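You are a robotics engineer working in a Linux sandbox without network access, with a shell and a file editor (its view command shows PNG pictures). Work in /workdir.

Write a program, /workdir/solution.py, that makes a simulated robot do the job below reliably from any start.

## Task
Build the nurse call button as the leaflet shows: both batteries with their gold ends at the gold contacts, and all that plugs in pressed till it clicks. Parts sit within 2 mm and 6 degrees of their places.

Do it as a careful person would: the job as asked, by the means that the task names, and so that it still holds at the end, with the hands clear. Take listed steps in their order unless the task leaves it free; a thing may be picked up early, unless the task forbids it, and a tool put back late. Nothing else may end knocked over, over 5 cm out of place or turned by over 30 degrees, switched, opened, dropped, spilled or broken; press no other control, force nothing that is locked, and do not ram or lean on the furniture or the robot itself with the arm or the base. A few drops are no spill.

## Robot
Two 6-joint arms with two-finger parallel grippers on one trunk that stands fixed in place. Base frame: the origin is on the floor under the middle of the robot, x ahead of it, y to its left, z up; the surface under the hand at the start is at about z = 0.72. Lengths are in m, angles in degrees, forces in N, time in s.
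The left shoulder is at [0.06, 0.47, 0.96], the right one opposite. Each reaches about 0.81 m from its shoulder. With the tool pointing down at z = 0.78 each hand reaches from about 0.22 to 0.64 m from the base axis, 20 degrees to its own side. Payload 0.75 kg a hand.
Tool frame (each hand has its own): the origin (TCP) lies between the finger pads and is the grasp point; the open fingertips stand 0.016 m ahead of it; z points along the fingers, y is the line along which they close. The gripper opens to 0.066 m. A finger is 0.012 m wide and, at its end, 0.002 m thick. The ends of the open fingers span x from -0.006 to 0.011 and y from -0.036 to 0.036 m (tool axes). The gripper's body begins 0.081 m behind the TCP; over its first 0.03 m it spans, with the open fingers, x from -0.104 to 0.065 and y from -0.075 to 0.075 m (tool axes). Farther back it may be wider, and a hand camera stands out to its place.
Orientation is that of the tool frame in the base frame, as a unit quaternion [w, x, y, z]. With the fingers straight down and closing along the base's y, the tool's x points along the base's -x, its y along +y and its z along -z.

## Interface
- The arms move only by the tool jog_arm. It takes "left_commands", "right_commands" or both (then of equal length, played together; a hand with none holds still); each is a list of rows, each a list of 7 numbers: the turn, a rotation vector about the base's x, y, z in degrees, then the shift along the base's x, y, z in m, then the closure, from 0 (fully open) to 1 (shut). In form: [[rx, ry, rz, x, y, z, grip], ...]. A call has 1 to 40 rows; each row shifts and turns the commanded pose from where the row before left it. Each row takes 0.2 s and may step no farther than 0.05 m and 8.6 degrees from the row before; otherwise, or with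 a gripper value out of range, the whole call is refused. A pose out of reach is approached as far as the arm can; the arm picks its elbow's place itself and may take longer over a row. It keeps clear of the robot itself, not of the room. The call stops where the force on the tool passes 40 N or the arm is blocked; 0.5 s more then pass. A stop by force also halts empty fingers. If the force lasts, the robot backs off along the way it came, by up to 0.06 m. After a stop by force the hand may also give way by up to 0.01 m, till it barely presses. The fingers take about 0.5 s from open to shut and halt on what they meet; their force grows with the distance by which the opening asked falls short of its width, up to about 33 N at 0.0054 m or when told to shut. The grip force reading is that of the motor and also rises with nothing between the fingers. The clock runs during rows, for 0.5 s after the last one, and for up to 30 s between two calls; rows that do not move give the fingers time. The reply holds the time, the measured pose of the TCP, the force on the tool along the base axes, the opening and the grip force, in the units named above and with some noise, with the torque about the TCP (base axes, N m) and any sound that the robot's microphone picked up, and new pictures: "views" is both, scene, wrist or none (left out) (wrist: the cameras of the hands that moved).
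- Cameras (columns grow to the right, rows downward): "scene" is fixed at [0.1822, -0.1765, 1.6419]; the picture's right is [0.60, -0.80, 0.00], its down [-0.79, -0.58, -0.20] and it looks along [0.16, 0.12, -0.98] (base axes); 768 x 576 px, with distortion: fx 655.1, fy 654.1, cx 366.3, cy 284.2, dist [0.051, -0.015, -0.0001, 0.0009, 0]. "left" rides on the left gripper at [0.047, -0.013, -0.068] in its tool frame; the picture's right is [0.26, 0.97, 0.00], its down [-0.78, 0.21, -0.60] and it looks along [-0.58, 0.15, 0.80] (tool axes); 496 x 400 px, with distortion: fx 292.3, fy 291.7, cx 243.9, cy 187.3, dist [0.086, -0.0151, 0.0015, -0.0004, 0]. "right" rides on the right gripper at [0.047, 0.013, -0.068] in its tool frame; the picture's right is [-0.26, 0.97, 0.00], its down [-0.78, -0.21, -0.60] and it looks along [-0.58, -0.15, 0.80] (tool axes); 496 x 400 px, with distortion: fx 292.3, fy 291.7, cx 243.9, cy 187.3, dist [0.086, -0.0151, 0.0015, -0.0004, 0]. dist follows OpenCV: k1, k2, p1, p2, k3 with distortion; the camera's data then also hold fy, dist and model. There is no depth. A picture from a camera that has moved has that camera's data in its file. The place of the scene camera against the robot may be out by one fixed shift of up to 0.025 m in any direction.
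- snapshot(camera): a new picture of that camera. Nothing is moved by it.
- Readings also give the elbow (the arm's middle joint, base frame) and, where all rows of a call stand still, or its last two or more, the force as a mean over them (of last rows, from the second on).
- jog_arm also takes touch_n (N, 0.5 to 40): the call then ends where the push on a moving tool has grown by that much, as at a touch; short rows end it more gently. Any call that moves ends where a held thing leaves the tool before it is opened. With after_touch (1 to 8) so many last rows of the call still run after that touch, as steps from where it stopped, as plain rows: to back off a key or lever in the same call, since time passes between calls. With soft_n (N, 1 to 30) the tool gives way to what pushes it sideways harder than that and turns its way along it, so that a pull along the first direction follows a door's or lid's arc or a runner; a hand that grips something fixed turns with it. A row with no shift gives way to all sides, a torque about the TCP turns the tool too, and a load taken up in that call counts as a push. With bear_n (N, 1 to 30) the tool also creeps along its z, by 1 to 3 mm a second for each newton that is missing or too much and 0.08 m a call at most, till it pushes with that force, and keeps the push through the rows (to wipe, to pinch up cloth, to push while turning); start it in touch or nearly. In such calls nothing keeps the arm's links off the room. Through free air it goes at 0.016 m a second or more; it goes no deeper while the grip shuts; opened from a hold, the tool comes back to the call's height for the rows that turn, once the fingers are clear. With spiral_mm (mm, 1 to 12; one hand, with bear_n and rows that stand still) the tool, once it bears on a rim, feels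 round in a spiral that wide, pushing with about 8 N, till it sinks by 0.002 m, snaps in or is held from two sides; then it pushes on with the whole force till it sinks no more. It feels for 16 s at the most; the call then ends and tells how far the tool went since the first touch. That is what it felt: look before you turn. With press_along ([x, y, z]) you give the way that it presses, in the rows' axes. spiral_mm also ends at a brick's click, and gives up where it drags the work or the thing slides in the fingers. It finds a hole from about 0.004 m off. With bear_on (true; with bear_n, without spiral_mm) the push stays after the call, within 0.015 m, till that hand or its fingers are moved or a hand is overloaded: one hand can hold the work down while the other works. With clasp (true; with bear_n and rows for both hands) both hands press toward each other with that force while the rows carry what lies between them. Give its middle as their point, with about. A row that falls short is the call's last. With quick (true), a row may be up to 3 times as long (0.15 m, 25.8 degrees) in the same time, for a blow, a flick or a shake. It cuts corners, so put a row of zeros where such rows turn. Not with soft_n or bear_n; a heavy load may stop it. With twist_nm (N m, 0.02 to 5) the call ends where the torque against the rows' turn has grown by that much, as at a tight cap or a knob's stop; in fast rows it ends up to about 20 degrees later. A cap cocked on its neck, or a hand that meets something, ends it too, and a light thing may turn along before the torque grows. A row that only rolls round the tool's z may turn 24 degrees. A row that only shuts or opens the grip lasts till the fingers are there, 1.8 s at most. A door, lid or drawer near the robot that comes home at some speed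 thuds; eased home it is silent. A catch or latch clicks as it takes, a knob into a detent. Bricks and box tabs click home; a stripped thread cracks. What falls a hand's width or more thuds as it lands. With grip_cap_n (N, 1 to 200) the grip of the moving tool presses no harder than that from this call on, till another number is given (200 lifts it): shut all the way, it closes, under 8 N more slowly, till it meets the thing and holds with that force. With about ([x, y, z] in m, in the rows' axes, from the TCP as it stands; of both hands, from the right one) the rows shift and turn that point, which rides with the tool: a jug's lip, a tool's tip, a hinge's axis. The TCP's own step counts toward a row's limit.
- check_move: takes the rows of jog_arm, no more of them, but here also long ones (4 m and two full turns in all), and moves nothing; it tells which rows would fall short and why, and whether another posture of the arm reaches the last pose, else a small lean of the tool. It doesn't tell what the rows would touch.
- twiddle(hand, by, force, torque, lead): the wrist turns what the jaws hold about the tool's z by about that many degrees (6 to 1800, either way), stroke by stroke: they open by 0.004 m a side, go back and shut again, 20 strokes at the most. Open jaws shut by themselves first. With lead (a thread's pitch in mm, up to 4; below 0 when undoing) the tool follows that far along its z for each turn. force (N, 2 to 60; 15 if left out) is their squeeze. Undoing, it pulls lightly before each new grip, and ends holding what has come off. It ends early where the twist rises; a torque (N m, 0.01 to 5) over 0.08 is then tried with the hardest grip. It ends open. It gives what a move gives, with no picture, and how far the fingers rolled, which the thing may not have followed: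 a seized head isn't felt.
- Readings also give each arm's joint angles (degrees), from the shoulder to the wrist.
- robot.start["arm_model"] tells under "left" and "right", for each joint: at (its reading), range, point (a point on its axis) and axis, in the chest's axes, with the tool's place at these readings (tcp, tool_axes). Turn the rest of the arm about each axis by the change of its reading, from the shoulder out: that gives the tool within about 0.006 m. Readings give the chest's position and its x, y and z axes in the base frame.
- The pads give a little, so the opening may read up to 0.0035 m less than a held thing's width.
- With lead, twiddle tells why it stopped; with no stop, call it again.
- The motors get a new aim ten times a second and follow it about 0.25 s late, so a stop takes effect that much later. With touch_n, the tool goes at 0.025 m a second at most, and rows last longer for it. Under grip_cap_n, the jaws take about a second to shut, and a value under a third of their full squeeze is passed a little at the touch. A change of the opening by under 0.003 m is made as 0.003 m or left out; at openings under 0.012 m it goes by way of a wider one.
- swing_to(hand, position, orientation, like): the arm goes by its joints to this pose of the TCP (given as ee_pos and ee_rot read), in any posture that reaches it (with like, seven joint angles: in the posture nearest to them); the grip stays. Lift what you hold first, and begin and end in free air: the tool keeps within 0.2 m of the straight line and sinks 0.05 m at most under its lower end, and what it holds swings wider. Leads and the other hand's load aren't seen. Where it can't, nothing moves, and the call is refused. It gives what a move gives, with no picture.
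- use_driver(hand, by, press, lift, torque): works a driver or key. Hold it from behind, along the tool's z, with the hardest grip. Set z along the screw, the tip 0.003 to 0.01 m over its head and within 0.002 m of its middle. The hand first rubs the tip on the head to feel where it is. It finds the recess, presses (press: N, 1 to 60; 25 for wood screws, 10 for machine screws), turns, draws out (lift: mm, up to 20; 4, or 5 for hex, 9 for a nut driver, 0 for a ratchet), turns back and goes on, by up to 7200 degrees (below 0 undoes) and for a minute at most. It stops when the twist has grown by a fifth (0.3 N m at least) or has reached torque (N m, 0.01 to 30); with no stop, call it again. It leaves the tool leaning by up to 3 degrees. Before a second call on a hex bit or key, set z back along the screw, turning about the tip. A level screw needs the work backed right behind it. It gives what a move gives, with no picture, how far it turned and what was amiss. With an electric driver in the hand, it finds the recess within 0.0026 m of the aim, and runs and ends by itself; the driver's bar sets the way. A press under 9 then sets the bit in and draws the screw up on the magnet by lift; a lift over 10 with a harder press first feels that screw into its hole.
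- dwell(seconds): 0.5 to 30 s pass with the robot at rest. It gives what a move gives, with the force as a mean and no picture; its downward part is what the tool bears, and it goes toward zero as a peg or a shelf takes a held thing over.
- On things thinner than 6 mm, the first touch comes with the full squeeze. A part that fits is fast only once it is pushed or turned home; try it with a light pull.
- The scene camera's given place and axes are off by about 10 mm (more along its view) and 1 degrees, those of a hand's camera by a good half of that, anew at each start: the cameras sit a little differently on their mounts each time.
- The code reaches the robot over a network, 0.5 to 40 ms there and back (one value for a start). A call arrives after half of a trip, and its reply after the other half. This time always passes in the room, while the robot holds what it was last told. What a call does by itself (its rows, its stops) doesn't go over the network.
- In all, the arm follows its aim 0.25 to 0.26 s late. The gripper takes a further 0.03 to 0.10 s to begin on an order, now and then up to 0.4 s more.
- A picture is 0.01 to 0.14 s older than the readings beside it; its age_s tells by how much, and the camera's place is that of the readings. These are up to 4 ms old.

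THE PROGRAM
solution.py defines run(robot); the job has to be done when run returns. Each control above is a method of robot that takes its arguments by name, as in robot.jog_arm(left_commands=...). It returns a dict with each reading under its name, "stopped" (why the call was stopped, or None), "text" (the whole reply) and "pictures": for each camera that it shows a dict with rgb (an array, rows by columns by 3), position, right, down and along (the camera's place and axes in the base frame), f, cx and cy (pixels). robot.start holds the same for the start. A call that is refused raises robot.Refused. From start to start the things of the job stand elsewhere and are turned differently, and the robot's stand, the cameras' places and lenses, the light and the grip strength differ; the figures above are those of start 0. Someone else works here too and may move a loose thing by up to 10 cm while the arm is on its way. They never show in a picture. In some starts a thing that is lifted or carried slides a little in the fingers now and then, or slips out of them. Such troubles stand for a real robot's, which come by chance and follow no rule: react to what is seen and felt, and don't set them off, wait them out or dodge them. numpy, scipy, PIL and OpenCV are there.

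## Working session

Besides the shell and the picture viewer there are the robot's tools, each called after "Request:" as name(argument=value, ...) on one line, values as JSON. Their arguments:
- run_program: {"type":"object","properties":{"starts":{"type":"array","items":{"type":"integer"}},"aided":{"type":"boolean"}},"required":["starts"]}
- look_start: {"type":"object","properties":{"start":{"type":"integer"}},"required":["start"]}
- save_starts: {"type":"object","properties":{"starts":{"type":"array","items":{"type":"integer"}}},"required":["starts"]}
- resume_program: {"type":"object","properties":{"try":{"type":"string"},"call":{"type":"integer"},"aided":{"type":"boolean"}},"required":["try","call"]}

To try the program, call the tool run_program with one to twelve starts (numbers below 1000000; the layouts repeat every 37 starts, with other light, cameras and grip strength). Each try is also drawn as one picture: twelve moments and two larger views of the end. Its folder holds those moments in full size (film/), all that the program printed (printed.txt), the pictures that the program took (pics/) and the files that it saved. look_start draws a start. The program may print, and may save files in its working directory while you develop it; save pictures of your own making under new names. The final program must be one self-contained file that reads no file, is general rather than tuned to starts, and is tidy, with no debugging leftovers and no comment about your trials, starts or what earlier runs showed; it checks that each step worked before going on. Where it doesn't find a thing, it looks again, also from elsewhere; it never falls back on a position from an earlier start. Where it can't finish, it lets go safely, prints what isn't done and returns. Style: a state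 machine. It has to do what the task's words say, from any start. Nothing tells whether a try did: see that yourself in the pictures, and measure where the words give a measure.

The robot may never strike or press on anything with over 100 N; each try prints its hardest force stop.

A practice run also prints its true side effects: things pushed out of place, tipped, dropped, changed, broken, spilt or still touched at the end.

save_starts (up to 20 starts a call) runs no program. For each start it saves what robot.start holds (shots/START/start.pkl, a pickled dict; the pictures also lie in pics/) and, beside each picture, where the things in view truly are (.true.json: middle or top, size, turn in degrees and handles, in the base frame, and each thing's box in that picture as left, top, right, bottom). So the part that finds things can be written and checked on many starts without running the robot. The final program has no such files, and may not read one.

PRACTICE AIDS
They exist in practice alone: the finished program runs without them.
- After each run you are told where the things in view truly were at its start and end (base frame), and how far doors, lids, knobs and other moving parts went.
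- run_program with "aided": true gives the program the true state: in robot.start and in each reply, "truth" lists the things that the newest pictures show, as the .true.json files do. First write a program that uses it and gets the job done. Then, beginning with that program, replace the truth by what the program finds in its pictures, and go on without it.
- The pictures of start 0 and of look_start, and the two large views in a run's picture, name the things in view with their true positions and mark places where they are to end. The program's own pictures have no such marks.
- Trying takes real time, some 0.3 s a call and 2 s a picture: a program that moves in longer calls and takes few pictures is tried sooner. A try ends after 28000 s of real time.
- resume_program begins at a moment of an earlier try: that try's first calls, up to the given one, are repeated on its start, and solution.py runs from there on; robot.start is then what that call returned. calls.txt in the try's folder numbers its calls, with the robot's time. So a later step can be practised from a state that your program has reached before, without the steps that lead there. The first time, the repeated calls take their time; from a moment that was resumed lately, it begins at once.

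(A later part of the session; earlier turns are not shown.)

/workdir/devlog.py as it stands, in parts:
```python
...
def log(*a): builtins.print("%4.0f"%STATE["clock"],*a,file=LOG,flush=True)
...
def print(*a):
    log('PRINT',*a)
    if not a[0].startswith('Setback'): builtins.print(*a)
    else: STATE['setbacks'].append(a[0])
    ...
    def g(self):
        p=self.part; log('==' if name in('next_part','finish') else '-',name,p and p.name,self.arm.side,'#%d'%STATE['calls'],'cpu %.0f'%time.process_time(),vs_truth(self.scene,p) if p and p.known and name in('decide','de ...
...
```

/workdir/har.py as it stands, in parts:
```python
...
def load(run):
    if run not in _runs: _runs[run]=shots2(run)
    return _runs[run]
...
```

```bash
cd /workdir && cat src/i_find.py
```

```text
# ---------------------------------------------------------------- finding things

FIELD, CELL = np.array([[-360, -216], [360, 124]]) * MM, 2 * MM
FIELD_GRID = np.stack(np.meshgrid(*[np.arange(low, high, CELL) for low, high in FIELD.T], [0.0]), -1)[:, :, 0]
ALONG_LEAFLET = np.arange(-0.29, 0.29, CELL)
PATCH_HALF, EDGE_LEVEL, EDGE_WEIGHT = 32, 0.08, 3.0
PATCH_GRID = np.stack(np.meshgrid(*[np.arange(-PATCH_HALF, PATCH_HALF + 1.0)] * 2, [1]), -1)[:, :, 0]
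FAINT, LIKELY, FOUND, SURE, CERTAIN = 0.35, 0.55, 0.85, 1.1, 1.5
SPINS_OF_RADIO = pose(RADIO[0].frame[:3, 3]) @ turns(4, rot_y) @ pose(-RADIO[0].frame[:3, 3])


def find_work_board(view):
    """The work board's frame from a picture of the whole table, as the place where a rectangle of its size is
    most purple against its surroundings; None if its edges are not there."""
    height, cell = TABLE_HEIGHT + MAT_THICKNESS * MM, 5 * MM
    purple = np.clip(tints(view.rgb)[..., 1:].sum(2), -0.2, 0.6)
    grid = np.stack([*np.meshgrid(*[np.arange(-0.7, 0.7, cell)] * 2), np.zeros((280, 280))], -1)
    inner = np.rint(2 * MAT[0].half[:2] / cell).astype(int)
    best, middle = -np.inf, None
    for yaw in np.arange(-180, 0, 2.5) * DEG:
        frame = pose((0.4, 0, height), rot_z(yaw))
        flat = view.sample(view.project(apply(frame, grid)), purple)
        score = 2 * cv2.boxFilter(flat, -1, tuple(inner), normalize=False) - cv2.boxFilter(flat, -1, tuple(inner + 16), normalize=False)
        score -= np.median(flat) * (2 * inner.prod() - (inner + 16).prod())
        if score.max() > best:
            best, middle = score.max(), frame @ pose(grid.reshape(-1, 3)[score.argmax()])
    frame = middle @ pose(-MAT[0].frame[:3, 3] * (1, 1, 0))
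    result = fit(view, MAT, [], frame, np.linalg.inv(spread(15, (1, 1, 3))), (14, 8, 5, 3))
    level = pose((*result.frame[:2, 3], height), rot_z(np.arctan2(result.frame[1, 0], result.frame[0, 0])))
    return level if result.support > 0.4 else None


def leaflet_votes(scene, view):
    """How much the picture speaks for paper rather than table at each place along the leaflet's foot."""
    sheet = scene.pose(scene.mat) @ pose(LEAFLET_PLACE) @ LEAFLET[0].frame
    points = apply(sheet, np.stack(np.meshgrid(ALONG_LEAFLET, 0, np.arange(-0.14, -0.09, 0.005)), -1)[0])
    seen = view.sees(points.reshape(-1, 3), []).reshape(points.shape[:2])
    return ((view.sample(view.project(points), view.unlike[PAINT["table"]]) - 0.5) * seen).mean(1)


def place_leaflet(scene, votes):
    shifts = np.arange(-0.06, 0.06, CELL)
    fits = (np.abs(ALONG_LEAFLET - shifts[:, None]) < LEAFLET[0].half[0]) @ votes - np.abs(shifts)
    scene.leaflet.place = pose(LEAFLET_PLACE + (shifts[fits.argmax()], 0, 0))


class Ground:
    """How high the known things stand above the work board's top, over the field where parts may lie."""

    def __init__(self, scene, *without):
        self.frame = scene.pose(scene.mat)
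        eye = apply(self.frame, 100 * UP)
        ways = apply(self.frame, FIELD_GRID).reshape(-1, 3) - eye
        depth = cast(scene.bodies(scene.leaflet, *without)[:-1], eye, unit(ways))[0]
        self.height = np.maximum(norm(ways) - depth, -MAT_THICKNESS * MM).reshape(FIELD_GRID.shape[:2])

    def under(self, points):
        cells = np.rint((apply(inv(self.frame), points)[:, :2] - FIELD[0]) / CELL).astype(int)
        column, row = np.clip(cells, 0, np.array(self.height.shape[::-1]) - 1).T
        return self.height[row, column] + self.frame[2, 3]

    def rest(self, part, centre, turn):
        """How high the middle of a part that is so turned comes to lie, and whether the ground is level there."""
        offsets = (part.points - part.centre) @ turn.T
        inner, outer = self.under(centre + offsets * 0.6), self.under(centre + offsets + 4 * MM * unit(offsets))
        return (inner - offsets[:, 2]).max(), np.ptp(outer) < 2 * MM


def attitudes(part):
    """The different ways in which a part may lie: its turns, how unusual they are, and whether it lies on a face."""
    ways = {0: 0, 12: 0.3}
    if part.topples:
        ways = {0: 0, 90: 0.15, 26: 0.25, 64: 0.3} | ({45: 0.25} if part.shiny else {180: 0.15, 118: 0.3, 152: 0.3})
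    alike = SPINS_OF_RADIO @ part.alike[:, None] if part.shiny else part.alike
    return [(choices, ways[angle], angle % 90 == 0) for angle, choices in tilted_turns(ways, alike)]


def doubled(x, y):
    """Directions with their angles doubled, which makes opposite ones the same."""
    return np.stack([x * x - y * y, 2 * x * y], -1)


class Patch:
    """The piece of a picture round a spot, seen square on: how much each pixel speaks for each of the part's paints,
    which way its edges run, and the ray through the middle of the pixels that speak for the part."""

    def __init__(self, scene, view, part, spot):
        view.camera = scene.pose(scene.mat) @ view.local
        self.view, self.part, self.eye = view, part, view.camera[:3, 3]
        self.others = scene.bodies(part) + [(view.fingers, view.camera @ inv(scene.belief.value[view.arm.mount]))]
        far, self.aim = norm(spot - self.eye), unit(spot - self.eye)
        self.pitch = (1.3 * part.radius + 14 * MM) / PATCH_HALF
        side = unit(np.cross(self.aim, view.camera[:3, 1])) * self.pitch / far
        self.axes = np.array([side, np.cross(self.aim, side), self.aim])
        self.rays = unit(PATCH_GRID @ self.axes).reshape(-1, 3)
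        pixels = view.project(self.eye + self.rays)
        depth, behind, _ = cast(self.others, self.eye, self.rays)
        self.free = view.shows(pixels, 0) & (depth > far - part.radius - 10 * MM)
        self.gain = np.maximum(view.evidence(pixels, behind), -0.3 if part.shiny else -1) * self.free
        likely = np.maximum(self.gain[part.paints].max(0) - 0.15, 0)
        for margin in (10, 8, 6, 4, 3, 3):
            weight = likely * (norm(self.rays - self.aim) < (part.radius + margin * MM) / far)
            self.aim = unit(weight @ self.rays + 1e-6 * self.aim)
        self.mass, self.ring = weight.sum(), 2 * np.pi * part.radius * view.focal[0] / far / 3
        scale = self.pitch / far * view.focal[0]
        logs = np.log(cv2.GaussianBlur(view.rgb, (0, 0), 0.5 * max(scale, 1)) + 12)
        logs = view.sample(pixels.reshape(*PATCH_GRID.shape[:2], 2), logs)
        edges = doubled(*np.gradient(logs, axis=(1, 0))).sum(2) / min(scale, 1) ** 2
        edges *= (self.free.reshape(edges.shape[:2]) / (norm(edges) + EDGE_LEVEL ** 2))[..., None]
        self.layers = np.c_[self.gain[part.paints].T, edges.reshape(-1, 2)].astype(np.float32).reshape(*edges.shape[:2], -1)

    def place(self, points):
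        """Where points lie in the patch."""
        ways = (points - self.eye) @ np.linalg.inv(self.axes)
        return ways[..., :2] / ways[..., 2:]

    def match(self, T, reach=0.0):
        """Slides the part's picture at T by up to `reach`; returns the best score for filling the pixels that speak
        for it and for lying along edges, and the ray that the part's middle is then on."""
        paint = cast([(self.part.solids, T)], self.eye, self.rays)[1]
        covered, template = (paint >= 0) & self.free, np.zeros_like(self.layers)
        filling = (paint[covered, None] == self.part.paints) * 2 / (covered.sum() + self.mass + 20)
        template.reshape(len(paint), -1)[covered, :-2] = filling
        points, tangents = plain_outline(self.part.solids, T, self.eye, 1.5 * self.pitch)
        places = self.place(points)
        columns, rows = np.clip(np.rint(places).astype(int) + PATCH_HALF, 0, 2 * PATCH_HALF).T
        np.add.at(template[..., -2:], (rows, columns), doubled(*unit(self.place(points + MM * tangents) - places).T)
                  * -EDGE_WEIGHT / (len(points) + 2 * np.pi * self.part.radius / self.pitch / 1.5))
        n = int(reach / self.pitch) + 1
        scores = cv2.matchTemplate(np.pad(self.layers, ((n, n), (n, n), (0, 0))), template, cv2.TM_CCORR)
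        _, score, _, shift = cv2.minMaxLoc(scores)
        return score, unit(np.r_[self.place(apply(T, self.part.centre)) + shift - n, 1] @ self.axes)


def plain_outline(solids, T, eye, spacing):
    """Points and tangents on those edges of a part at T that the part itself does not hide."""
    found = []
    for solid in (solid for solid in solids if solid.style in (PLAIN, SHINY, HOLLOW)):
        frame, (points, tangents) = T @ solid.frame, outline(solid, apply(inv(T), eye), spacing)
        found.append(np.c_[apply(frame, points * solid.half), unit(tangents * solid.half) @ frame[:3, :3].T])
    points, tangents = np.hsplit(np.vstack(found), 2)
    seen = cast([(solids, T)], eye, unit(points - eye))[0] > norm(points - eye) - 2 * MM
    return points[seen], tangents[seen]


def crossing(eyes, rays, height, weight):
    """The point nearest to these lines of sight, drawn toward the given height."""
    across = np.eye(3) - rays[:, :, None] * rays[:, None]
    return np.linalg.solve(across.sum(0) + weight * np.outer(UP, UP), np.einsum("nij,nj->i", across, eyes) + weight * height * UP)


class Guess:
    """One way in which a part may lie at a spot, and how well that explains the pictures."""

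    def __init__(self, patches, ground, spot, turn, oddness, flat):
        self.patches, self.oddness, self.flat, part = patches, oddness, flat, patches[0].part
        eyes, rays = np.array([(patch.eye, patch.aim) for patch in patches]).swapaxes(0, 1)
        for reach in (None, 0.5 * part.radius + 5 * MM, 1.2 * MM):
            height, level = ground.rest(part, spot, turn)
            self.sure = level and flat
            spot = crossing(eyes, rays, height, 9 if self.sure else 0.05)
            self.pose = pose(spot - turn @ part.centre, turn)
            if reach:
                scores, rays = map(np.array, zip(*[patch.match(self.pose, reach) for patch in patches]))
        self.merit = scores.mean()

    def noise(self, shift, yaw):
        lean = (0.7 if self.sure else 3) if self.flat else 10
        return spread((shift, shift, 0.5 if self.sure else 3), (lean, lean, yaw))

    def refine(self):
        """Fits the outline to one picture after the other, and rates the guess by edges and colours together."""
        part = self.patches[0].part
        prior, scores, self.poses = np.linalg.inv(self.noise(3 + part.radius / MM / 8, 10)), [], []
        for patch in self.patches:
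            result = fit(patch.view, part.solids, patch.others, self.pose, prior, (8, 5, 3, 3))
            self.pose, prior = result.frame, np.linalg.inv(np.linalg.inv(prior + result.information) + spread(0.9, 0.4))
            scores.append(0.6 * (result.agreement / max(patch.ring, 10) + patch.match(self.pose)[0]) - 0.2)
            self.poses.append(self.pose)
        self.merit = np.mean(scores) - self.oddness / len(scores)
        return self

    def face_socket(self):
        """The radio's four long faces have the same outline: turns it so that its foot is the face that shows a
        dark socket, or else the lowest one that no picture shows to be blank."""
        signs = [[socket_sign(patch.view, T @ spin) for patch, T in zip(self.patches, self.poses)] for spin in SPINS_OF_RADIO]
        self.pose = self.pose @ SPINS_OF_RADIO[np.argmax(np.sum(signs, 1) + 0.2 * (self.pose @ SPINS_OF_RADIO)[:, 2, 2])]
        self.signs = signs


def socket_sign(view, T):
    """From -1 to 1, how much a picture speaks for a socket in the foot of a radio at T: by a dark dip both along
    and across that face."""
    facing = -unit(view.camera[:3, 3] - T[:3, 3]) @ T[:3, 2]
    x, y = np.meshgrid(np.arange(-4.5, 4.6, 0.5), np.arange(-8.5, 8.6, 0.5))
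    pixels = view.project(apply(T, np.stack([x, y, 0 * x], -1) * MM))
    if facing < 0.3 or not view.shows(pixels).all():
        return 0
    level = np.log(view.sample(pixels).mean(2) + 8)
    dips = [min(line[:4].max(), line[-4:].max()) - line[3:-3].min() for line in (level[8:-8].mean(0), level[:, 6:-6].mean(1))]
    return np.clip(min(dips) / 0.15 - 1, -1, 1) * min(facing / 0.6, 1)


def identify(scene, part, views, spot):
    """The best guess at how the part lies near the spot, or None if its colours are not there."""
    patches = [patch for patch in (Patch(scene, view, part, spot) for view in views) if patch.mass > 16]
    if not patches:
        return None
    ground, chosen = Ground(scene, part, *[other for other in scene.loose() if other.topples]), []
    for choices, *kind in attitudes(part):
        guesses = sorted((Guess(patches, ground, spot, turn, *kind) for turn in choices), key=lambda guess: -guess.merit)
        chosen += [guess.refine() for guess in guesses[:len(patches) + 1 if part.topples else 4]]
    best = max((guess.refine() for guess in sorted(chosen, key=lambda guess: guess.merit)[-4:]), key=lambda guess: guess.merit)
    if part.shiny:
        best.face_socket()
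    best.chosen = chosen
    return best


def locate(scene, part, views, spot, least):
    """Looks for the part near the spot, and takes it to lie there if the pictures bear that out; a fainter
    likeness is kept as a lead."""
    guess = identify(scene, part, views, spot)
    if guess is None or guess.merit < least:
        if guess and guess.merit > FAINT:
            part.leads.append((guess.merit, guess.pose))
        return False
    scene.put(part, guess.pose, guess.noise(2, 4))
    part.flat, part.sure = guess.flat, guess.sure and guess.merit > SURE
    return True


def sightings(scene, view, part, unexplained):
    """The spots where the picture shows the part's colours although nothing known has them there."""
    grid = apply(scene.pose(scene.mat), FIELD_GRID + UP * part.centre[2])
    pixels = view.project(grid)
    flat = view.sample((pixels - 0.5) / 2, unexplained[part.paints].max(0).clip(0, 1)) * view.shows(pixels, 0)
    score = cv2.GaussianBlur(flat * ((grid - view.camera[:3, 3]) @ view.camera[:3, 2] > 0), (0, 0), part.radius / CELL / 2)
    spots = []
    while score.max() > 0.12 and len(spots) < 3:
        spot = grid.reshape(-1, 3)[score.argmax()]
        score[norm(grid - spot) < 2 * part.radius + 5 * MM] = 0
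        if not ruled_out(part, spot):
            spots.append(spot)
    return spots


def ruled_out(part, spot):
    return any(norm((spot - wrong)[:2]) < 0.012 for wrong in part.ruled_out)


def best_lead(scene, part):
    """The pose of the part's best likeness that has been neither looked into nor explained by another thing."""
    for _, T in sorted(part.leads, key=lambda lead: -lead[0]):
        spot = apply(T, part.centre)
        if not ruled_out(part, spot) and distances(scene.bodies(part, scene.mat), spot[None])[0] > 3 * MM:
            return T
    return None


def review(scene, view, settled=None):
    """Brings the loose parts up to date with a picture: those that should show in it, and those that do so anew.
    The `settled` part is left as it is."""
    view.hide([(view.fingers, view.arm.tool()), (LEAFLET, scene.pose(scene.leaflet))])
    parts = sorted((part for part in scene.loose() if part is not settled), key=lambda part: (part.shiny, -part.radius))
    for part in [part for part in parts if part.known]:
        centre = scene.centre(part)
        if view.sees(centre + 0.6 * part.radius * np.c_[CUBE[::2, :2], np.zeros(4)], scene.bodies(part)).all():
            part.known = locate(scene, part, [view], centre, LIKELY)
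            if part.known:
                parts.remove(part)
    unexplained = None
    for part in sorted(parts, key=lambda part: part.known):
        if unexplained is None:
            pixels, _, behind = view.render(scene.bodies())
            unexplained = view.evidence(pixels, behind)
        least = CERTAIN if part.known else FOUND
        if any(locate(scene, part, [view], spot, least) for spot in sightings(scene, view, part, unexplained)):
            unexplained = None
```

```bash
cd /workdir && cat src/c_models.py src/g_parts.py
```

```text
# ---------------------------------------------------------------- the things of the job
# The work board's frame lies on its top under the middle of the nest: x runs toward the battery end, y toward the
# leaflet, z up. Each part's frame lies under the middle of its foot. Sizes are in mm.

PLATE, BOARD_TOP, COVER_TOP = 5.0, 2.0, 27.0
TABLE_HEIGHT, MAT_THICKNESS = 0.72, 9.0
MAT = [box("purple", 0, -50, (-MAT_THICKNESS, 0), 580, 270),
       box("table", 0, 540, (-40, -MAT_THICKNESS), 2000, 1500, MUTE), box("grey", 0, 0, (-740, -729), 5000, 5000, MUTE),
       box("purple", 0, 0, (0, 3), 182, 70, MUTE),
       box("purple", -185, 35, (0, 8), 70, 26, MUTE),
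       *[box("purple", 165, y, (0, 4), 10, 3, MUTE) for y in (-43, -27, 27, 43)]]
MAT_BERTH = [box("purple", 0, -50, (-MAT_THICKNESS, 0), 585, 275)]
LEAFLET = [Solid(BOX, "white", (0, 0, 124), (420, 3, 326), turn=rot_x(-36 * DEG))]
LEAFLET_PLACE = np.array([0, 187, 0]) * MM
# The room that the hands keep out of: the leaflet with a margin, its stand, and the wall behind.
KEEP_OUT = [Solid(BOX, "white", (0, 0, 124) + rot_x(-36 * DEG) @ (0, 88, 0), (432, 200, 350), turn=rot_x(-36 * DEG)),
            box("white", 0, 280, (-10, 800), 3000, 400)]


def back_solids():
    solids = [box("white", 0, 0, (PLATE - 0.6, PLATE - 0.3), 170, 58)]
    for y in (-12, 12):
        solids += [disc("white", x, y, (PLATE, 10), 8, MUTE) for x in (-73, 15)]
        solids.append(box("white", -29, y, (PLATE, 10), 8, 8, MUTE))
    solids += [disc("white", x, 12, (PLATE, 16), 3.6, MUTE) for x in (-73, 15)]
    solids += [box("white", x, y, (PLATE, 11), 8, 3, MUTE) for x in (-78, 78) for y in (-24, 24)]
    for y in (-12.5, 12.5):
        solids.append(box("black", 53, y, (PLATE, 9.3), 39.7, 9.7))
        solids += [box("white", x, y, (9.3, 9.4), length, width) for x, length, width in
                   ((46.5, 6, 1.6), (59, 6, 1.6), (59, 1.6, 6))]
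        solids += [box("black", x, y + side * 8.95, (PLATE, 16.3), 5.6, 2.8) for x in (38, 68) for side in (-1, 1)]
        solids.append(box("gold", 80.2, y, (PLATE, 20.1), 2.4, 10))
        solids.append(box("grey", 25.8, y, (PLATE, 20.1), 2.4, 10, MUTE))
    return solids


def board_solids():
    top = BOARD_TOP
    post, ink = (top, top + 6), (top, top + 0.01)
    return [box("green", 0, 0, (0, top), 100, 36),
            *[disc("hole", x, 12, (top, top + 0.05), 4.6) for x in (-44, 44)],
            disc("gold", -35, 0, post, 5, MUTE), disc("white", -35, 0, ink, 15, DRAWN),
            disc("gold", -11, 0, post, 7, MUTE), disc("white", -11, 0, ink, 18, DRAWN),
            box("gold", 17, 0, post, 6, 6, MUTE), box("white", 17, 0, ink, 16, 16, DRAWN),
            box("gold", 40.5, -5, post, 4, 12, MUTE), box("white", 40.5, -5, ink, 14, 24, DRAWN)]


def rod(colour, x, diameter):
    return Solid(CYLINDER, colour, ((x[0] + x[1]) / 2, 0, 0), (diameter, diameter, x[1] - x[0]), turn=rot_y(90 * DEG))


BACK, BOARD = back_solids(), board_solids()
LAMP = [disc("white", 0, 0, (0, 10), 13), dome("cream", 10.2, 4, 8.3), disc("hole", 0, 0, (-0.05, 0), 6.5)]
BUZZER = [disc("glossy", 0, 0, (0, 12), 16), disc("grey", 0, 0, (12, 12.05), 2.8)]
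SWITCH = [box("blue", 0, 0, (0, 11), 14, 14), disc("black", 0, 0, (11, 13.7), 6.3)]
RADIO = [box("grey", 0, 0, (0, 12), 12, 20, SHINY)]
BATTERY = [rod("blue", (-25, 10.1), 13.8), rod("gold", (10.1, 25), 13.8)]
COVER = [box("white", 0, 0, (0, COVER_TOP - 0.7), 170, 57.7),
         disc("hole", -12, 0, (COVER_TOP - 2.4, COVER_TOP), 24.5, HOLLOW),
         disc("hole", -64.4, 0, (COVER_TOP - 2.4, COVER_TOP), 12.1, HOLLOW)]
LENS = [disc("red", 0, 0, (0, 5.4), 12), disc("red", 0, 0, (5.4, 13.9), 18), dome("red", 13.9, 3.1, 17.9)]
KEY = [disc("orange", 0, 0, (0, 6.8), 22.6), disc("orange", 0, 0, (6.8, 15.3), 36), dome("orange", 15.3, 1.7, 35.9)]


# ---------------------------------------------------------------- the hand, in its tool frame

WIDEST = 0.066
FINGERTIP = np.array([3.5, 0, 16]) * MM
FINGER_SECTIONS = np.array([  # z; x from, to; y from, to beyond half the opening
    (16, -1.5, 8.45, -0.08, 1.57), (-14, -12.2, 14.5, 2.9, 14.8), (-56, -28, 33, 6.5, 30)])
HAND_BODY = [box("black", -4, 0, (-108, -75), 52, 150, MUTE), box("black", -78, 0, (-135, -86), 50, 50, MUTE),
             box("black", 52, 0, (-92, -64), 28, 52, MUTE), box("black", 0, 0, (-250, -115), 75, 85, MUTE)]
HAND_BOUNDS = [box("black", 2.5, 0, (0, 16), 17, 72), box("black", -19.5, 0, (-111, -81), 169, 150)]

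# The robot's own platform, in the base frame: the hands must keep ahead of it or above it.
PLATFORM_FRONT, PLATFORM_TOP = 0.178, 0.872
PLATFORM = [box("grey", -30, 0, (780, 855), 400, 1200, MUTE)]


def finger_solids(opening):
    solids = []
    for side in (-1, 1):
        for k, style in enumerate((PLAIN, MUTE)):
            corners = [(section[1 + i], side * (opening / MM / 2 + section[3 + j]), section[0])
                       for i in (0, 1) for j in (0, 1) for section in FINGER_SECTIONS[k:k + 2]]
            solids.append(wedge("black", np.array(corners), style))
    return solids


# ---------------------------------------------------------------- the parts, their places and how to hold them

class Grip:
    """A way to hold a part: the tool's pose in the part's frame, its fingertips `depth` beyond `point` (mm)."""

    def __init__(self, width, point, turn, depth, cost):
        self.tool = pose(np.array(point) * MM - turn @ (FINGERTIP - UP * depth * MM), turn)
        self.width, self.cost = width * MM, cost


def grips(width, point, yaws=(0,), lean=171, depth=0.0, cost=0.0, least=0):
    """Grips that close across the part's side, leaning from `least` to `lean` degrees from its axis."""
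    return [Grip(width, point, rot_z(yaw * DEG) @ rot_y(pitch * DEG) @ DOWN, max(depth, 2 * abs(np.sin(pitch * DEG))), cost)
            for yaw in yaws for pitch in range(-lean, lean + 1, 9) if abs(pitch) >= least]


def side_grips(width, height, yaws=(0,), depth=0.0):
    """Grips about the middle of an upright part's side, and higher ones for a leaning hand that is short of room."""
    return grips(width, (0, 0, height), yaws, depth=depth) + grips(width, (0, 0, height + 2), yaws, 54, cost=3, least=18)


def end_grips(height, yaws=(0,)):
    """Grips that close on the part's top and foot."""
    return [Grip(height, (0, 0, height / 2), rot_z(yaw * DEG) @ rot_x(roll * DEG) @ DOWN, depth, cost)
            for yaw in yaws for roll in (-90, 90) for depth, cost in ((2, 1.5), (0.5, 5))]


def turns(count, rot=rot_z):
    return np.array([pose(turn=rot(2 * np.pi * k / count)) for k in range(count)])


def tilted_turns(angles, alike):
    """For each angle, the turns that tilt a part by it and that differ by more than the part's `alike` turns."""
    known = np.zeros((0, 9))
    for angle in angles:
        fresh = []
        for R in (spin @ rot(angle * DEG) for rot in (rot_x, rot_y) for spin in turns(24)[:, :3, :3]):
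            if not len(known) or (known @ R.ravel()).max() < 1 + 2 * np.cos(8 * DEG):
                fresh.append(R)
                known = np.vstack([known, (R @ alike[..., :3, :3]).reshape(-1, 9)])
        yield angle, fresh


class Thing:
    """Something on the table. A part also has its place in a host, the turns that leave it the same, its grips,
    how far above its place it first meets the host and from where on it stands there by itself (mm), whether it
    clicks in, whether it may topple, and by how many degrees the jaws may stand askew to its flat sides."""

    def __init__(self, name, solids, host=None, place=(0, 0, 0), alike=turns(1), holds=(), entry=(0, 0), clicks=True,
                 topples=True, rolls=()):
        self.name, self.solids, self.host, self.alike, self.grips = name, solids, host, alike, holds
        self.place, (self.entry, self.steady) = pose(np.array(place) * MM), np.array(entry) * MM
        self.clicks, self.topples, self.rolls = clicks, topples, rolls
        self.points = skin(solids, 4 * MM) if holds else skin(solids[:1], 40 * MM)
        self.centre = (self.points.min(0) + self.points.max(0)) / 2
        self.radius = norm(self.points - self.centre).max()
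        self.paints = sorted({solid.paint for solid in solids[:2] if solid.style in (PLAIN, SHINY)} - {PAINT["hole"]})
        self.shiny = solids[0].style == SHINY
        self.known, self.flat, self.sure, self.holder, self.seated = False, True, False, None, False
        self.clicked, self.leads, self.ruled_out, self.unseen = False, [], [], 1.0


def job_things():
    """The work board, the leaflet, the back, and the parts in the leaflet's order."""
    top, on_post = BOARD_TOP, (6, 1.5)
    mat = Thing("work board", MAT)
    back = Thing("back", BACK, mat)
    board_grips = [grip for x in (-24, -12, 0, 12, 24) for grip in grips(36, (x, 0, 1), (0, 180), 45, 3, (x / 25) ** 2)]
    board_grips += grips(7, (-11, 0, 5), range(0, 360, 15), lean=45, depth=1, cost=2)
    board_grips += grips(6, (17, 0, 5), range(0, 360, 90), 45, 1, 2.5)
    board_grips += grips(12, (40.5, -5, 5), (0, 180), 45, 1, 4)
    board = Thing("circuit board", BOARD, back, (-29, 0, 10), turns(1), board_grips, (6, 3), clicks=False, topples=False, rolls=(4,))
    cover_grips = [grip for x in range(-54, 55, 18) for grip in grips(58, (x, 0, 19), (0, 180), 45, 2, (x / 25) ** 2)]
    cover = Thing("cover", COVER, back, (0, 0, PLATE), turns(1), cover_grips, (16, 4.5), topples=False, rolls=(5, 9))
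    battery_grips = grips(14, (0, 0, 0), (0, 180), 72, 2) + grips(50, (0, 0, 0), (90, 270), 0, 3, 2)
    battery_grips += [grip for x in (-12, 0, 12) for grip in grips(14, (x, 0, 2), (0, 180), 54, cost=3 + abs(x) / 6, least=27)]
    return [
        mat, Thing("leaflet", LEAFLET, mat), back, board,
        Thing("buzzer", BUZZER, board, (-11, 0, top), turns(24), side_grips(16, 6) + end_grips(12), on_post),
        Thing("lamp", LAMP, board, (-35, 0, top), turns(24), side_grips(13, 5) + end_grips(14), on_post),
        Thing("radio", RADIO, board, (40.5, -5, top), turns(2),
              side_grips(20, 6) + side_grips(12, 6, (90,)) + end_grips(12, range(0, 180, 15)), on_post, rolls=(5, 9)),
        Thing("switch", SWITCH, board, (17, 0, top), turns(4),
              side_grips(14, 5.5) + end_grips(14, range(0, 90, 15)), on_post, rolls=(5, 9)),
        *[Thing("battery", BATTERY, back, (53, y, 16), turns(36, rot_x), battery_grips, (11.5, 4.5), topples=False)
          for y in (12.5, -12.5)],
        cover,
        Thing("lens", LENS, cover, (-64.3, 0, COVER_TOP - 5), turns(24), side_grips(18, 10, depth=0.5) + end_grips(17), (5, 3.3)),
        Thing("key", KEY, cover, (-12, 0, COVER_TOP - 5), turns(24), side_grips(36, 11, depth=0.5) + end_grips(17), (5, 3.3))]
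```

```bash
cd /workdir && export OMP_NUM_THREADS=1 OPENBLAS_NUM_THREADS=1 && cat > t40.py <<'E'
import pickle, numpy as np, itertools, collections
R=pickle.load(open('t39.pkl','rb'))
R=[(c,o) for c,o in R if o]
def cls(name,t):
    if name in('buzzer','switch','key','lens','lamp'): return t
    return t
def ok(c,g): return abs(g['tilt']-c[4])<22
def feats(g):
    # best over shifts of weighted sum is done in score()
    return g['F']
def score(g,wm,wc,ws,wi,wo,norm_i=0):
    s=[]
    for m0,A,ns,ni in g['F']:
        tot=wc*A[0]+ws*A[1]/(1+ns)*3+wi*(A[2]/(norm_i+ni+1e-6))
        s.append(tot.max()-0)
    return wm*g['merit']+np.mean(s)-wo*g['odd']/len(s)
def ev(*w,show=False):
    res=collections.Counter(); tot=collections.Counter()
    for c,o in R:
        if not any(ok(c,g) for g in o): res[c[2],'nocand']+=1; continue
        b=max(o,key=lambda g:score(g,*w)); key=(c[2],round(c[4]/30)*30,len(o[0]['F'])>1); tot[key]+=1
        if not ok(c,b):
            res[key]+=1
            if show: print(c[:3],round(c[4]),'->',round(b['tilt']),round(b['merit'],2),[ (round(g['tilt']),round(g['merit'],2)) for g in o if ok(c,g)][:2])
    return res,tot
r,t=ev(1,0,0,0,0,show=True); print(r); print(t)
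E
python t40.py
```

```text
('016_start11', 268, 'lamp') 90 -> 58 1.27 [(90, np.float64(1.26)), (90, np.float64(1.26))]
('016_start15', 430, 'lens') 121 -> 1 0.81 [(111, np.float64(0.68)), (120, np.float64(0.53))]
('016_start6', 68, 'buzzer') 0 -> 178 1.1 [(1, np.float64(1.09)), (6, np.float64(0.95))]
('029_start11', 158, 'lens') 90 -> 0 1.4 [(91, np.float64(1.38)), (90, np.float64(1.38))]
('029_start11', 161, 'lens') 180 -> 22 1.88 [(180, np.float64(1.41)), (162, np.float64(1.45))]
('029_start11', 168, 'lens') 178 -> 20 2.15 [(180, np.float64(1.34)), (156, np.float64(1.54))]
('029_start11', 172, 'lens') 180 -> 21 2.03 [(180, np.float64(1.05)), (158, np.float64(1.36))]
('029_start11', 176, 'lens') 175 -> 34 1.65 [(180, np.float64(0.65))]
('029_start11', 179, 'lens') 177 -> 21 1.91 [(180, np.float64(0.8)), (157, np.float64(1.52))]
('029_start11', 185, 'lens') 180 -> 28 1.89 [(180, np.float64(0.72))]
('029_start11', 167, 'lens') 177 -> 1 1.7 [(180, np.float64(1.17)), (156, np.float64(0.96))]
('029_start11', 169, 'lens') 178 -> 10 2.1 [(180, np.float64(1.35)), (159, np.float64(1.42))]
('029_start11', 177, 'lens') 175 -> 1 1.69 [(179, np.float64(0.81))]
('029_start11', 180, 'lens') 177 -> 2 1.65 [(179, np.float64(1.0)), (162, np.float64(1.21))]
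('029_start11', 184, 'lens') 166 -> 11 1.65 [(179, np.float64(1.12)), (166, np.float64(1.22))]
('029_start11', 186, 'lens') 180 -> 1 1.27 [(179, np.float64(1.07))]
('029_start11', 182, 'lens') 164 -> 1 2.47 [(179, np.float64(1.88)), (165, np.float64(1.69))]
Counter({('lens', 180, False): 6, ('lens', 180, True): 6, ('lamp', 90, False): 1, ('lens', 120, False): 1, ('buzzer', 0, True): 1, ('lens', 90, True): 1, ('lens', 150, False): 1})
Counter({('lamp', 0, False): 30, ('lamp', 90, True): 24, ('lamp', 90, False): 23, ('lamp', 0, True): 21, ('lens', 0, False): 20, ('key', 0, False): 19, ('buzzer', 0, True): 16, ('lens', 90, False): 13, ('lens', 90, True): 13, ('buzzer', 0, False): 11, ('key', 30, False): 10, ('key', 30, True): 10, ('switch', 0, False): 7, ('lens', 120, False): 6, ('key', 0, True): 6, ('lens', 180, False): 6, ('lens', 180, True): 6, ('lens', 0, True): 4, ('switch', 0, True): 4, ('lens', 120, True): 4, ('lens', 150, False): 1})
```

```bash
cd /workdir && export OMP_NUM_THREADS=1 OPENBLAS_NUM_THREADS=1 && cat t38.py; cat har.py | head -60; python t38.py 029_start11 161 168 182
```

```text
from har import *
# crops of the best guess and of the best guess nearest the true tilt: run id ...
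run=sys.argv[1]; S,I=load(run); ims=[]
for k in map(int,sys.argv[2:]):
    r=I[k]; job,sc=scene_for(run,r); p=sc.things[r['part']]; V=[view_for(run,job,*v) for v in r['views']]; g=identify(sc,p,V,r['spot']); tp=true_place(r,sc,p.name)[0]
    C=sorted(g.chosen,key=lambda c:-c.merit)
    print(k,len(V),'true',tp[1],' '.join('%.2f/t%d'%(c.merit,tilt(c.pose)/DEG) for c in C[:12]))
    for c in [g]+[c for c in C if abs(tilt(c.pose)/DEG-tp[1])<15][:1]:
        for v,T in zip(V,c.poses): ims.append(label(crop(v,apply(c.pose,p.centre),p.radius*1.2+.004,240,((p.solids,T),sc.bodies(p))),f'id{k} {c.merit:.2f} t{tilt(T)/DEG:.0f}'))
sheet(ims,6)
from dev import *
from cal4 import shots2
class R: pass
_jobs={}
_runs={}
def load(run):
    if run not in _runs: _runs[run]=shots2(run)
    return _runs[run]
def scene_for(run,rec):
    """A Scene as it was at a record (IDS or SHOTS entry)."""
    r=R(); r.start=pickle.load(open('shots/0/start.pkl','rb')); job=Job(r); sc=job.scene
    P=rec['poses']; sc.begin(P[0]); sc.leaflet.place=inv(P[0])@P[1]
    for i,T in P.items():
        if i>=2: sc.put(sc.things[i],T,spread(1,1))
    for i in rec['seated']: sc.things[i].seated=True
    return job,sc
def view_for(run,job,n,local=None):
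    S,I=load(run); s=S[n]; sc=job.scene; v=View(picture(s['file'])); v.n=n
    arm=v.arm=job.rig.arms[s['side']=='right']; sc.belief.value[arm.mount]=inv(s['tool'])@s['camera']
    v.local=inv(s['poses'][0])@s['camera'] if local is None else local
    v.camera=sc.pose(sc.mat)@v.local; v.fingers=finger_solids(s['gap']); tool=v.camera@inv(sc.belief.value[arm.mount])
    v.hide([(v.fingers,tool)]); v.read_colours(sc.bodies(),s['purple']); v.hide([(v.fingers,tool),(LEAFLET,sc.pose(sc.leaflet))]); v.tool=tool
    return v
def true_place(rec,sc,name):
    b=rec['truth']['back'][0]; U=pose((*b['centre'][:2],.729),rot_z(b['yaw']*DEG))
    return [(apply(sc.pose(sc.back)@inv(U),t['centre']),t['tilt'],t['yaw']-b['yaw']) for t in rec['truth'].get(name,[])]
def crop(v,c,r,size=150,draw_=None):
    px=v.project(c); w=max(int(r*v.focal[0]/norm(c-v.camera[:3,3])),8); s=size/(2*w)
    M=np.array([[s,0,size/2-s*px[0]],[0,s,size/2-s*px[1]]]); im=cv2.warpAffine(v.rgb[...,::-1],M,(size,size),flags=cv2.INTER_CUBIC)
    im=(255*(im/np.percentile(v.rgb,99.5)).clip(0,1)**.7).astype(np.uint8).copy()
    if draw_:
        e=Edges(v,[draw_[0]],draw_[1],3)
        if len(e.points):
            o,g=e.search(v,2)
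            for p,ok in zip(e.pixels,(abs(o)<1.2)&(g>.15)): q=M@np.r_[p,1]; cv2.circle(im,(int(q[0]*16),int(q[1]*16)),12,(0,255,0) if ok else (0,0,255),-1,cv2.LINE_AA,4)
    return im
def label(im,*t):
    for k,x in enumerate(t): cv2.putText(im,x,(2,11+12*k),0,.38,(0,255,255),1,cv2.LINE_AA)
    return im
def sheet(ims,cols,f='v/a.png'):
    ims=list(ims); ims+= [0*ims[0]]*(-len(ims)%cols)
    if os.path.exists(f): os.remove(f)
    cv2.imwrite(f,np.vstack([np.hstack(ims[i:i+cols]) for i in range(0,len(ims),cols)]))
RUNS=sorted(r for r in os.listdir('runs') if r>='012')
161 1 true 180 1.88/t21 1.79/t30 1.74/t38 1.67/t41 1.53/t0 1.50/t142 1.46/t157 1.45/t154 1.45/t162 1.41/t179 0.57/t89 0.53/t90
168 1 true 178 2.15/t19 2.06/t13 1.80/t0 1.64/t158 1.54/t166 1.54/t156 1.38/t147 1.34/t179 1.24/t40 1.10/t51 0.30/t90 0.29/t89
182 1 true 164 2.47/t1 2.13/t8 2.13/t8 1.88/t179 1.69/t167 1.69/t164 1.67/t162 1.62/t168 1.16/t54 0.88/t47 0.44/t90 0.41/t90
```

View /workdir/v/a.png

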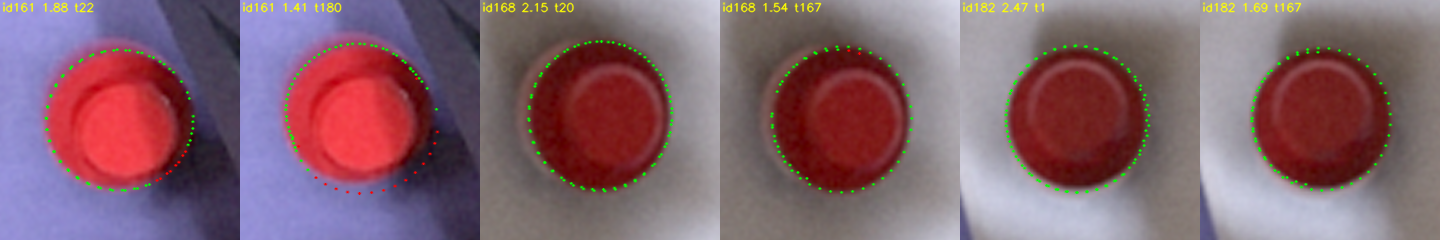

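```bash
cd /workdir && export OMP_NUM_THREADS=1 OPENBLAS_NUM_THREADS=1 && cat >> t40.py <<'E'
print('----')
for c,o in R:
    if c[2]=='lens' and (c[4]>150 or c[1]==158 or c[1]==430):
        L=sorted(o,key=lambda g:-g['merit']); b=L[0]; t=max([g for g in o if ok(c,g)],key=lambda g:g['merit'])
        f=lambda g:'t%3d m%.2f '%(g['tilt'],g['merit'])+' '.join('[c%.2f s%.2f i%.2f/%.2f n%.2f,%.2f]'%(A[0,3,3],A[1,3,3],A[2,3,3],A[2].max(),ns,ni) for m,A,ns,ni in g['F'][:2])
        print(c[1],round(c[4]),f(b),'|',f(t))
E
python t40.py | sed -n '/----/,$p'
```

```text
----
430 121 t  0 m0.81 [c0.94 s0.95 i0.04/0.12 n1.77,0.16] | t110 m0.68 [c0.90 s0.68 i0.13/0.23 n1.71,0.31]
158 90 t  0 m1.40 [c0.91 s1.19 i0.00/0.00 n1.92,0.00] [c0.93 s1.11 i0.04/0.07 n1.77,0.16] | t 94 m1.40 [c0.93 s0.84 i0.09/0.11 n1.71,0.24] [c0.94 s1.27 i0.04/0.23 n1.71,0.31]
161 180 t 21 m1.88 [c0.99 s1.56 i0.00/0.00 n1.69,0.00] | t162 m1.45 [c0.99 s1.01 i0.42/0.58 n1.12,0.69]
168 178 t 19 m2.15 [c0.95 s1.86 i0.00/0.00 n1.92,0.00] | t158 m1.64 [c0.95 s1.26 i0.26/0.43 n1.37,0.59]
172 180 t 20 m2.03 [c0.99 s1.77 i0.00/0.00 n1.92,0.00] | t158 m1.36 [c0.98 s0.80 i0.28/0.45 n0.92,0.65]
176 175 t 34 m1.65 [c0.96 s1.81 i0.00/0.00 n1.92,0.00] | t179 m0.65 [c0.79 s1.04 i0.10/0.23 n1.67,0.37]
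179 177 t 20 m1.91 [c0.97 s1.83 i0.00/0.00 n1.92,0.00] | t156 m1.52 [c0.97 s1.42 i0.18/0.42 n1.57,0.53]
185 180 t 28 m1.89 [c0.95 s1.81 i0.00/0.00 n1.92,0.00] | t179 m0.72 [c0.93 s1.52 i0.20/0.29 n1.73,0.45]
167 177 t  0 m1.70 [c0.92 s1.62 i0.15/0.15 n1.77,0.16] [c0.89 s1.54 i0.17/0.17 n1.75,0.18] | t179 m1.17 [c0.77 s1.22 i0.28/0.35 n1.73,0.45] [c0.88 s1.19 i0.23/0.27 n1.61,0.41]
169 178 t 10 m2.10 [c0.94 s1.80 i0.00/0.00 n1.92,0.00] [c0.87 s1.60 i0.09/0.09 n1.82,0.10] | t159 m1.43 [c0.96 s1.27 i0.28/0.41 n1.37,0.57] [c0.89 s1.55 i0.35/0.40 n1.69,0.47]
177 175 t  0 m1.69 [c0.81 s1.44 i0.16/0.16 n1.75,0.18] [c0.89 s1.61 i0.17/0.18 n1.77,0.20] | t178 m0.81 [c0.79 s1.01 i0.15/0.25 n1.61,0.43] [c0.81 s1.29 i0.17/0.30 n1.65,0.37]
180 177 t  2 m1.65 [c0.91 s1.53 i0.09/0.09 n1.82,0.10] [c0.89 s1.47 i0.16/0.17 n1.75,0.18] | t162 m1.21 [c0.97 s1.13 i0.21/0.47 n1.24,0.65] [c0.79 s1.10 i0.09/0.21 n1.67,0.35]
184 166 t 10 m1.65 [c0.98 s1.80 i0.00/0.00 n1.92,0.00] [c0.86 s1.56 i0.10/0.18 n1.77,0.20] | t160 m1.28 [c0.98 s1.30 i0.09/0.45 n1.51,0.57] [c0.71 s1.28 i0.06/0.24 n1.71,0.29]
186 180 t  0 m1.27 [c0.92 s1.66 i0.11/0.11 n1.81,0.12] [c0.23 s0.36 i0.01/0.12 n1.71,0.22] | t179 m1.07 [c0.93 s1.49 i0.23/0.33 n1.71,0.47] [c0.45 s1.01 i0.23/0.23 n1.67,0.35]
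182 164 t  1 m2.47 [c0.96 s1.83 i0.00/0.00 n1.92,0.00] | t179 m1.88 [c0.98 s1.24 i0.34/0.44 n1.31,0.63]
```

```bash
cd /workdir && export OMP_NUM_THREADS=1 OPENBLAS_NUM_THREADS=1 && cat > t41.py <<'E'
import pickle, numpy as np, itertools, collections
R=[(c,o) for c,o in pickle.load(open('t39.pkl','rb')) if o]
def ok(c,g): return abs(g['tilt']-c[4])<25
R=[(c,o) for c,o in R if any(ok(c,g) for g in o)]
X=[]
for c,o in R:
    X.append((np.array([[g['merit'],np.mean([A[2].max() for m,A,ns,ni in g['F']]),np.mean([A[2,2:5,2:5].max() for m,A,ns,ni in g['F']]),np.mean([ni for m,A,ns,ni in g['F']]),np.mean([A[1].max()/ns for m,A,ns,ni in g['F']]),np.mean([A[0].max() for m,A,ns,ni in g['F']]),np.mean([m for m,A,ns,ni in g['F']]),g['odd']/len(g['F']),np.mean([ns for m,A,ns,ni in g['F']])] for g in o]),np.array([ok(c,g) for g in o])))
from scipy.optimize import minimize
def loss(w,mask):
    w=w*mask; L=0
    for x,y in X:
        s=x@w; s-=s.max(); e=np.exp(s); L-=np.log(e[y].sum()/e.sum()+1e-3)
    return L+.002*(w**2).sum()
names='merit imax inear ni sil col m0 odd ns'.split()
for use in ([0],[0,1,3],[0,2,3],[0,1,3,7],[0,1,3,8],[1,3,4,5,7],[0,1,3,4,5,7],list(range(9))):
    mask=np.zeros(9); mask[use]=1; w0=np.zeros(9); w0[0]=5;w0[4]=5
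    r=minimize(loss,w0,args=(mask,)); w=r.x*mask
    bad=[(c[0][:3]+c[0][9:],c[1],c[2],round(c[4]),round(o[np.argmax(x@w)]['tilt'])) for (c,o),(x,y) in zip(R,X) if not y[np.argmax(x@w)]]
    print(round(r.fun,1),{names[i]:round(w[i],1) for i in use},len(bad),bad if len(bad)<9 else '')
E
python t41.py
```

```text
77.3 {'merit': np.float64(8.4)} 17 
44.1 {'merit': np.float64(12.5), 'imax': np.float64(26.0), 'ni': np.float64(-7.3)} 11 
43.1 {'merit': np.float64(12.1), 'inear': np.float64(24.1), 'ni': np.float64(-3.1)} 10 
42.7 {'merit': np.float64(11.9), 'imax': np.float64(26.8), 'ni': np.float64(-7.3), 'odd': np.float64(-5.0)} 12 
44.0 {'merit': np.float64(12.4), 'imax': np.float64(26.1), 'ni': np.float64(-6.9), 'ns': np.float64(0.8)} 12 
89.9 {'imax': np.float64(25.4), 'ni': np.float64(-15.0), 'sil': np.float64(6.1), 'col': np.float64(30.7), 'odd': np.float64(-11.3)} 45 
39.0 {'merit': np.float64(11.9), 'imax': np.float64(26.6), 'ni': np.float64(-7.5), 'sil': np.float64(-14.1), 'col': np.float64(11.5), 'odd': np.float64(-6.1)} 10 
36.2 {'merit': np.float64(11.6), 'imax': np.float64(15.6), 'inear': np.float64(17.2), 'ni': np.float64(-9.3), 'sil': np.float64(-15.0), 'col': np.float64(13.0), 'm0': np.float64(-0.0), 'odd': np.float64(-6.2), 'ns': np.float64(-0.1)} 9 
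```

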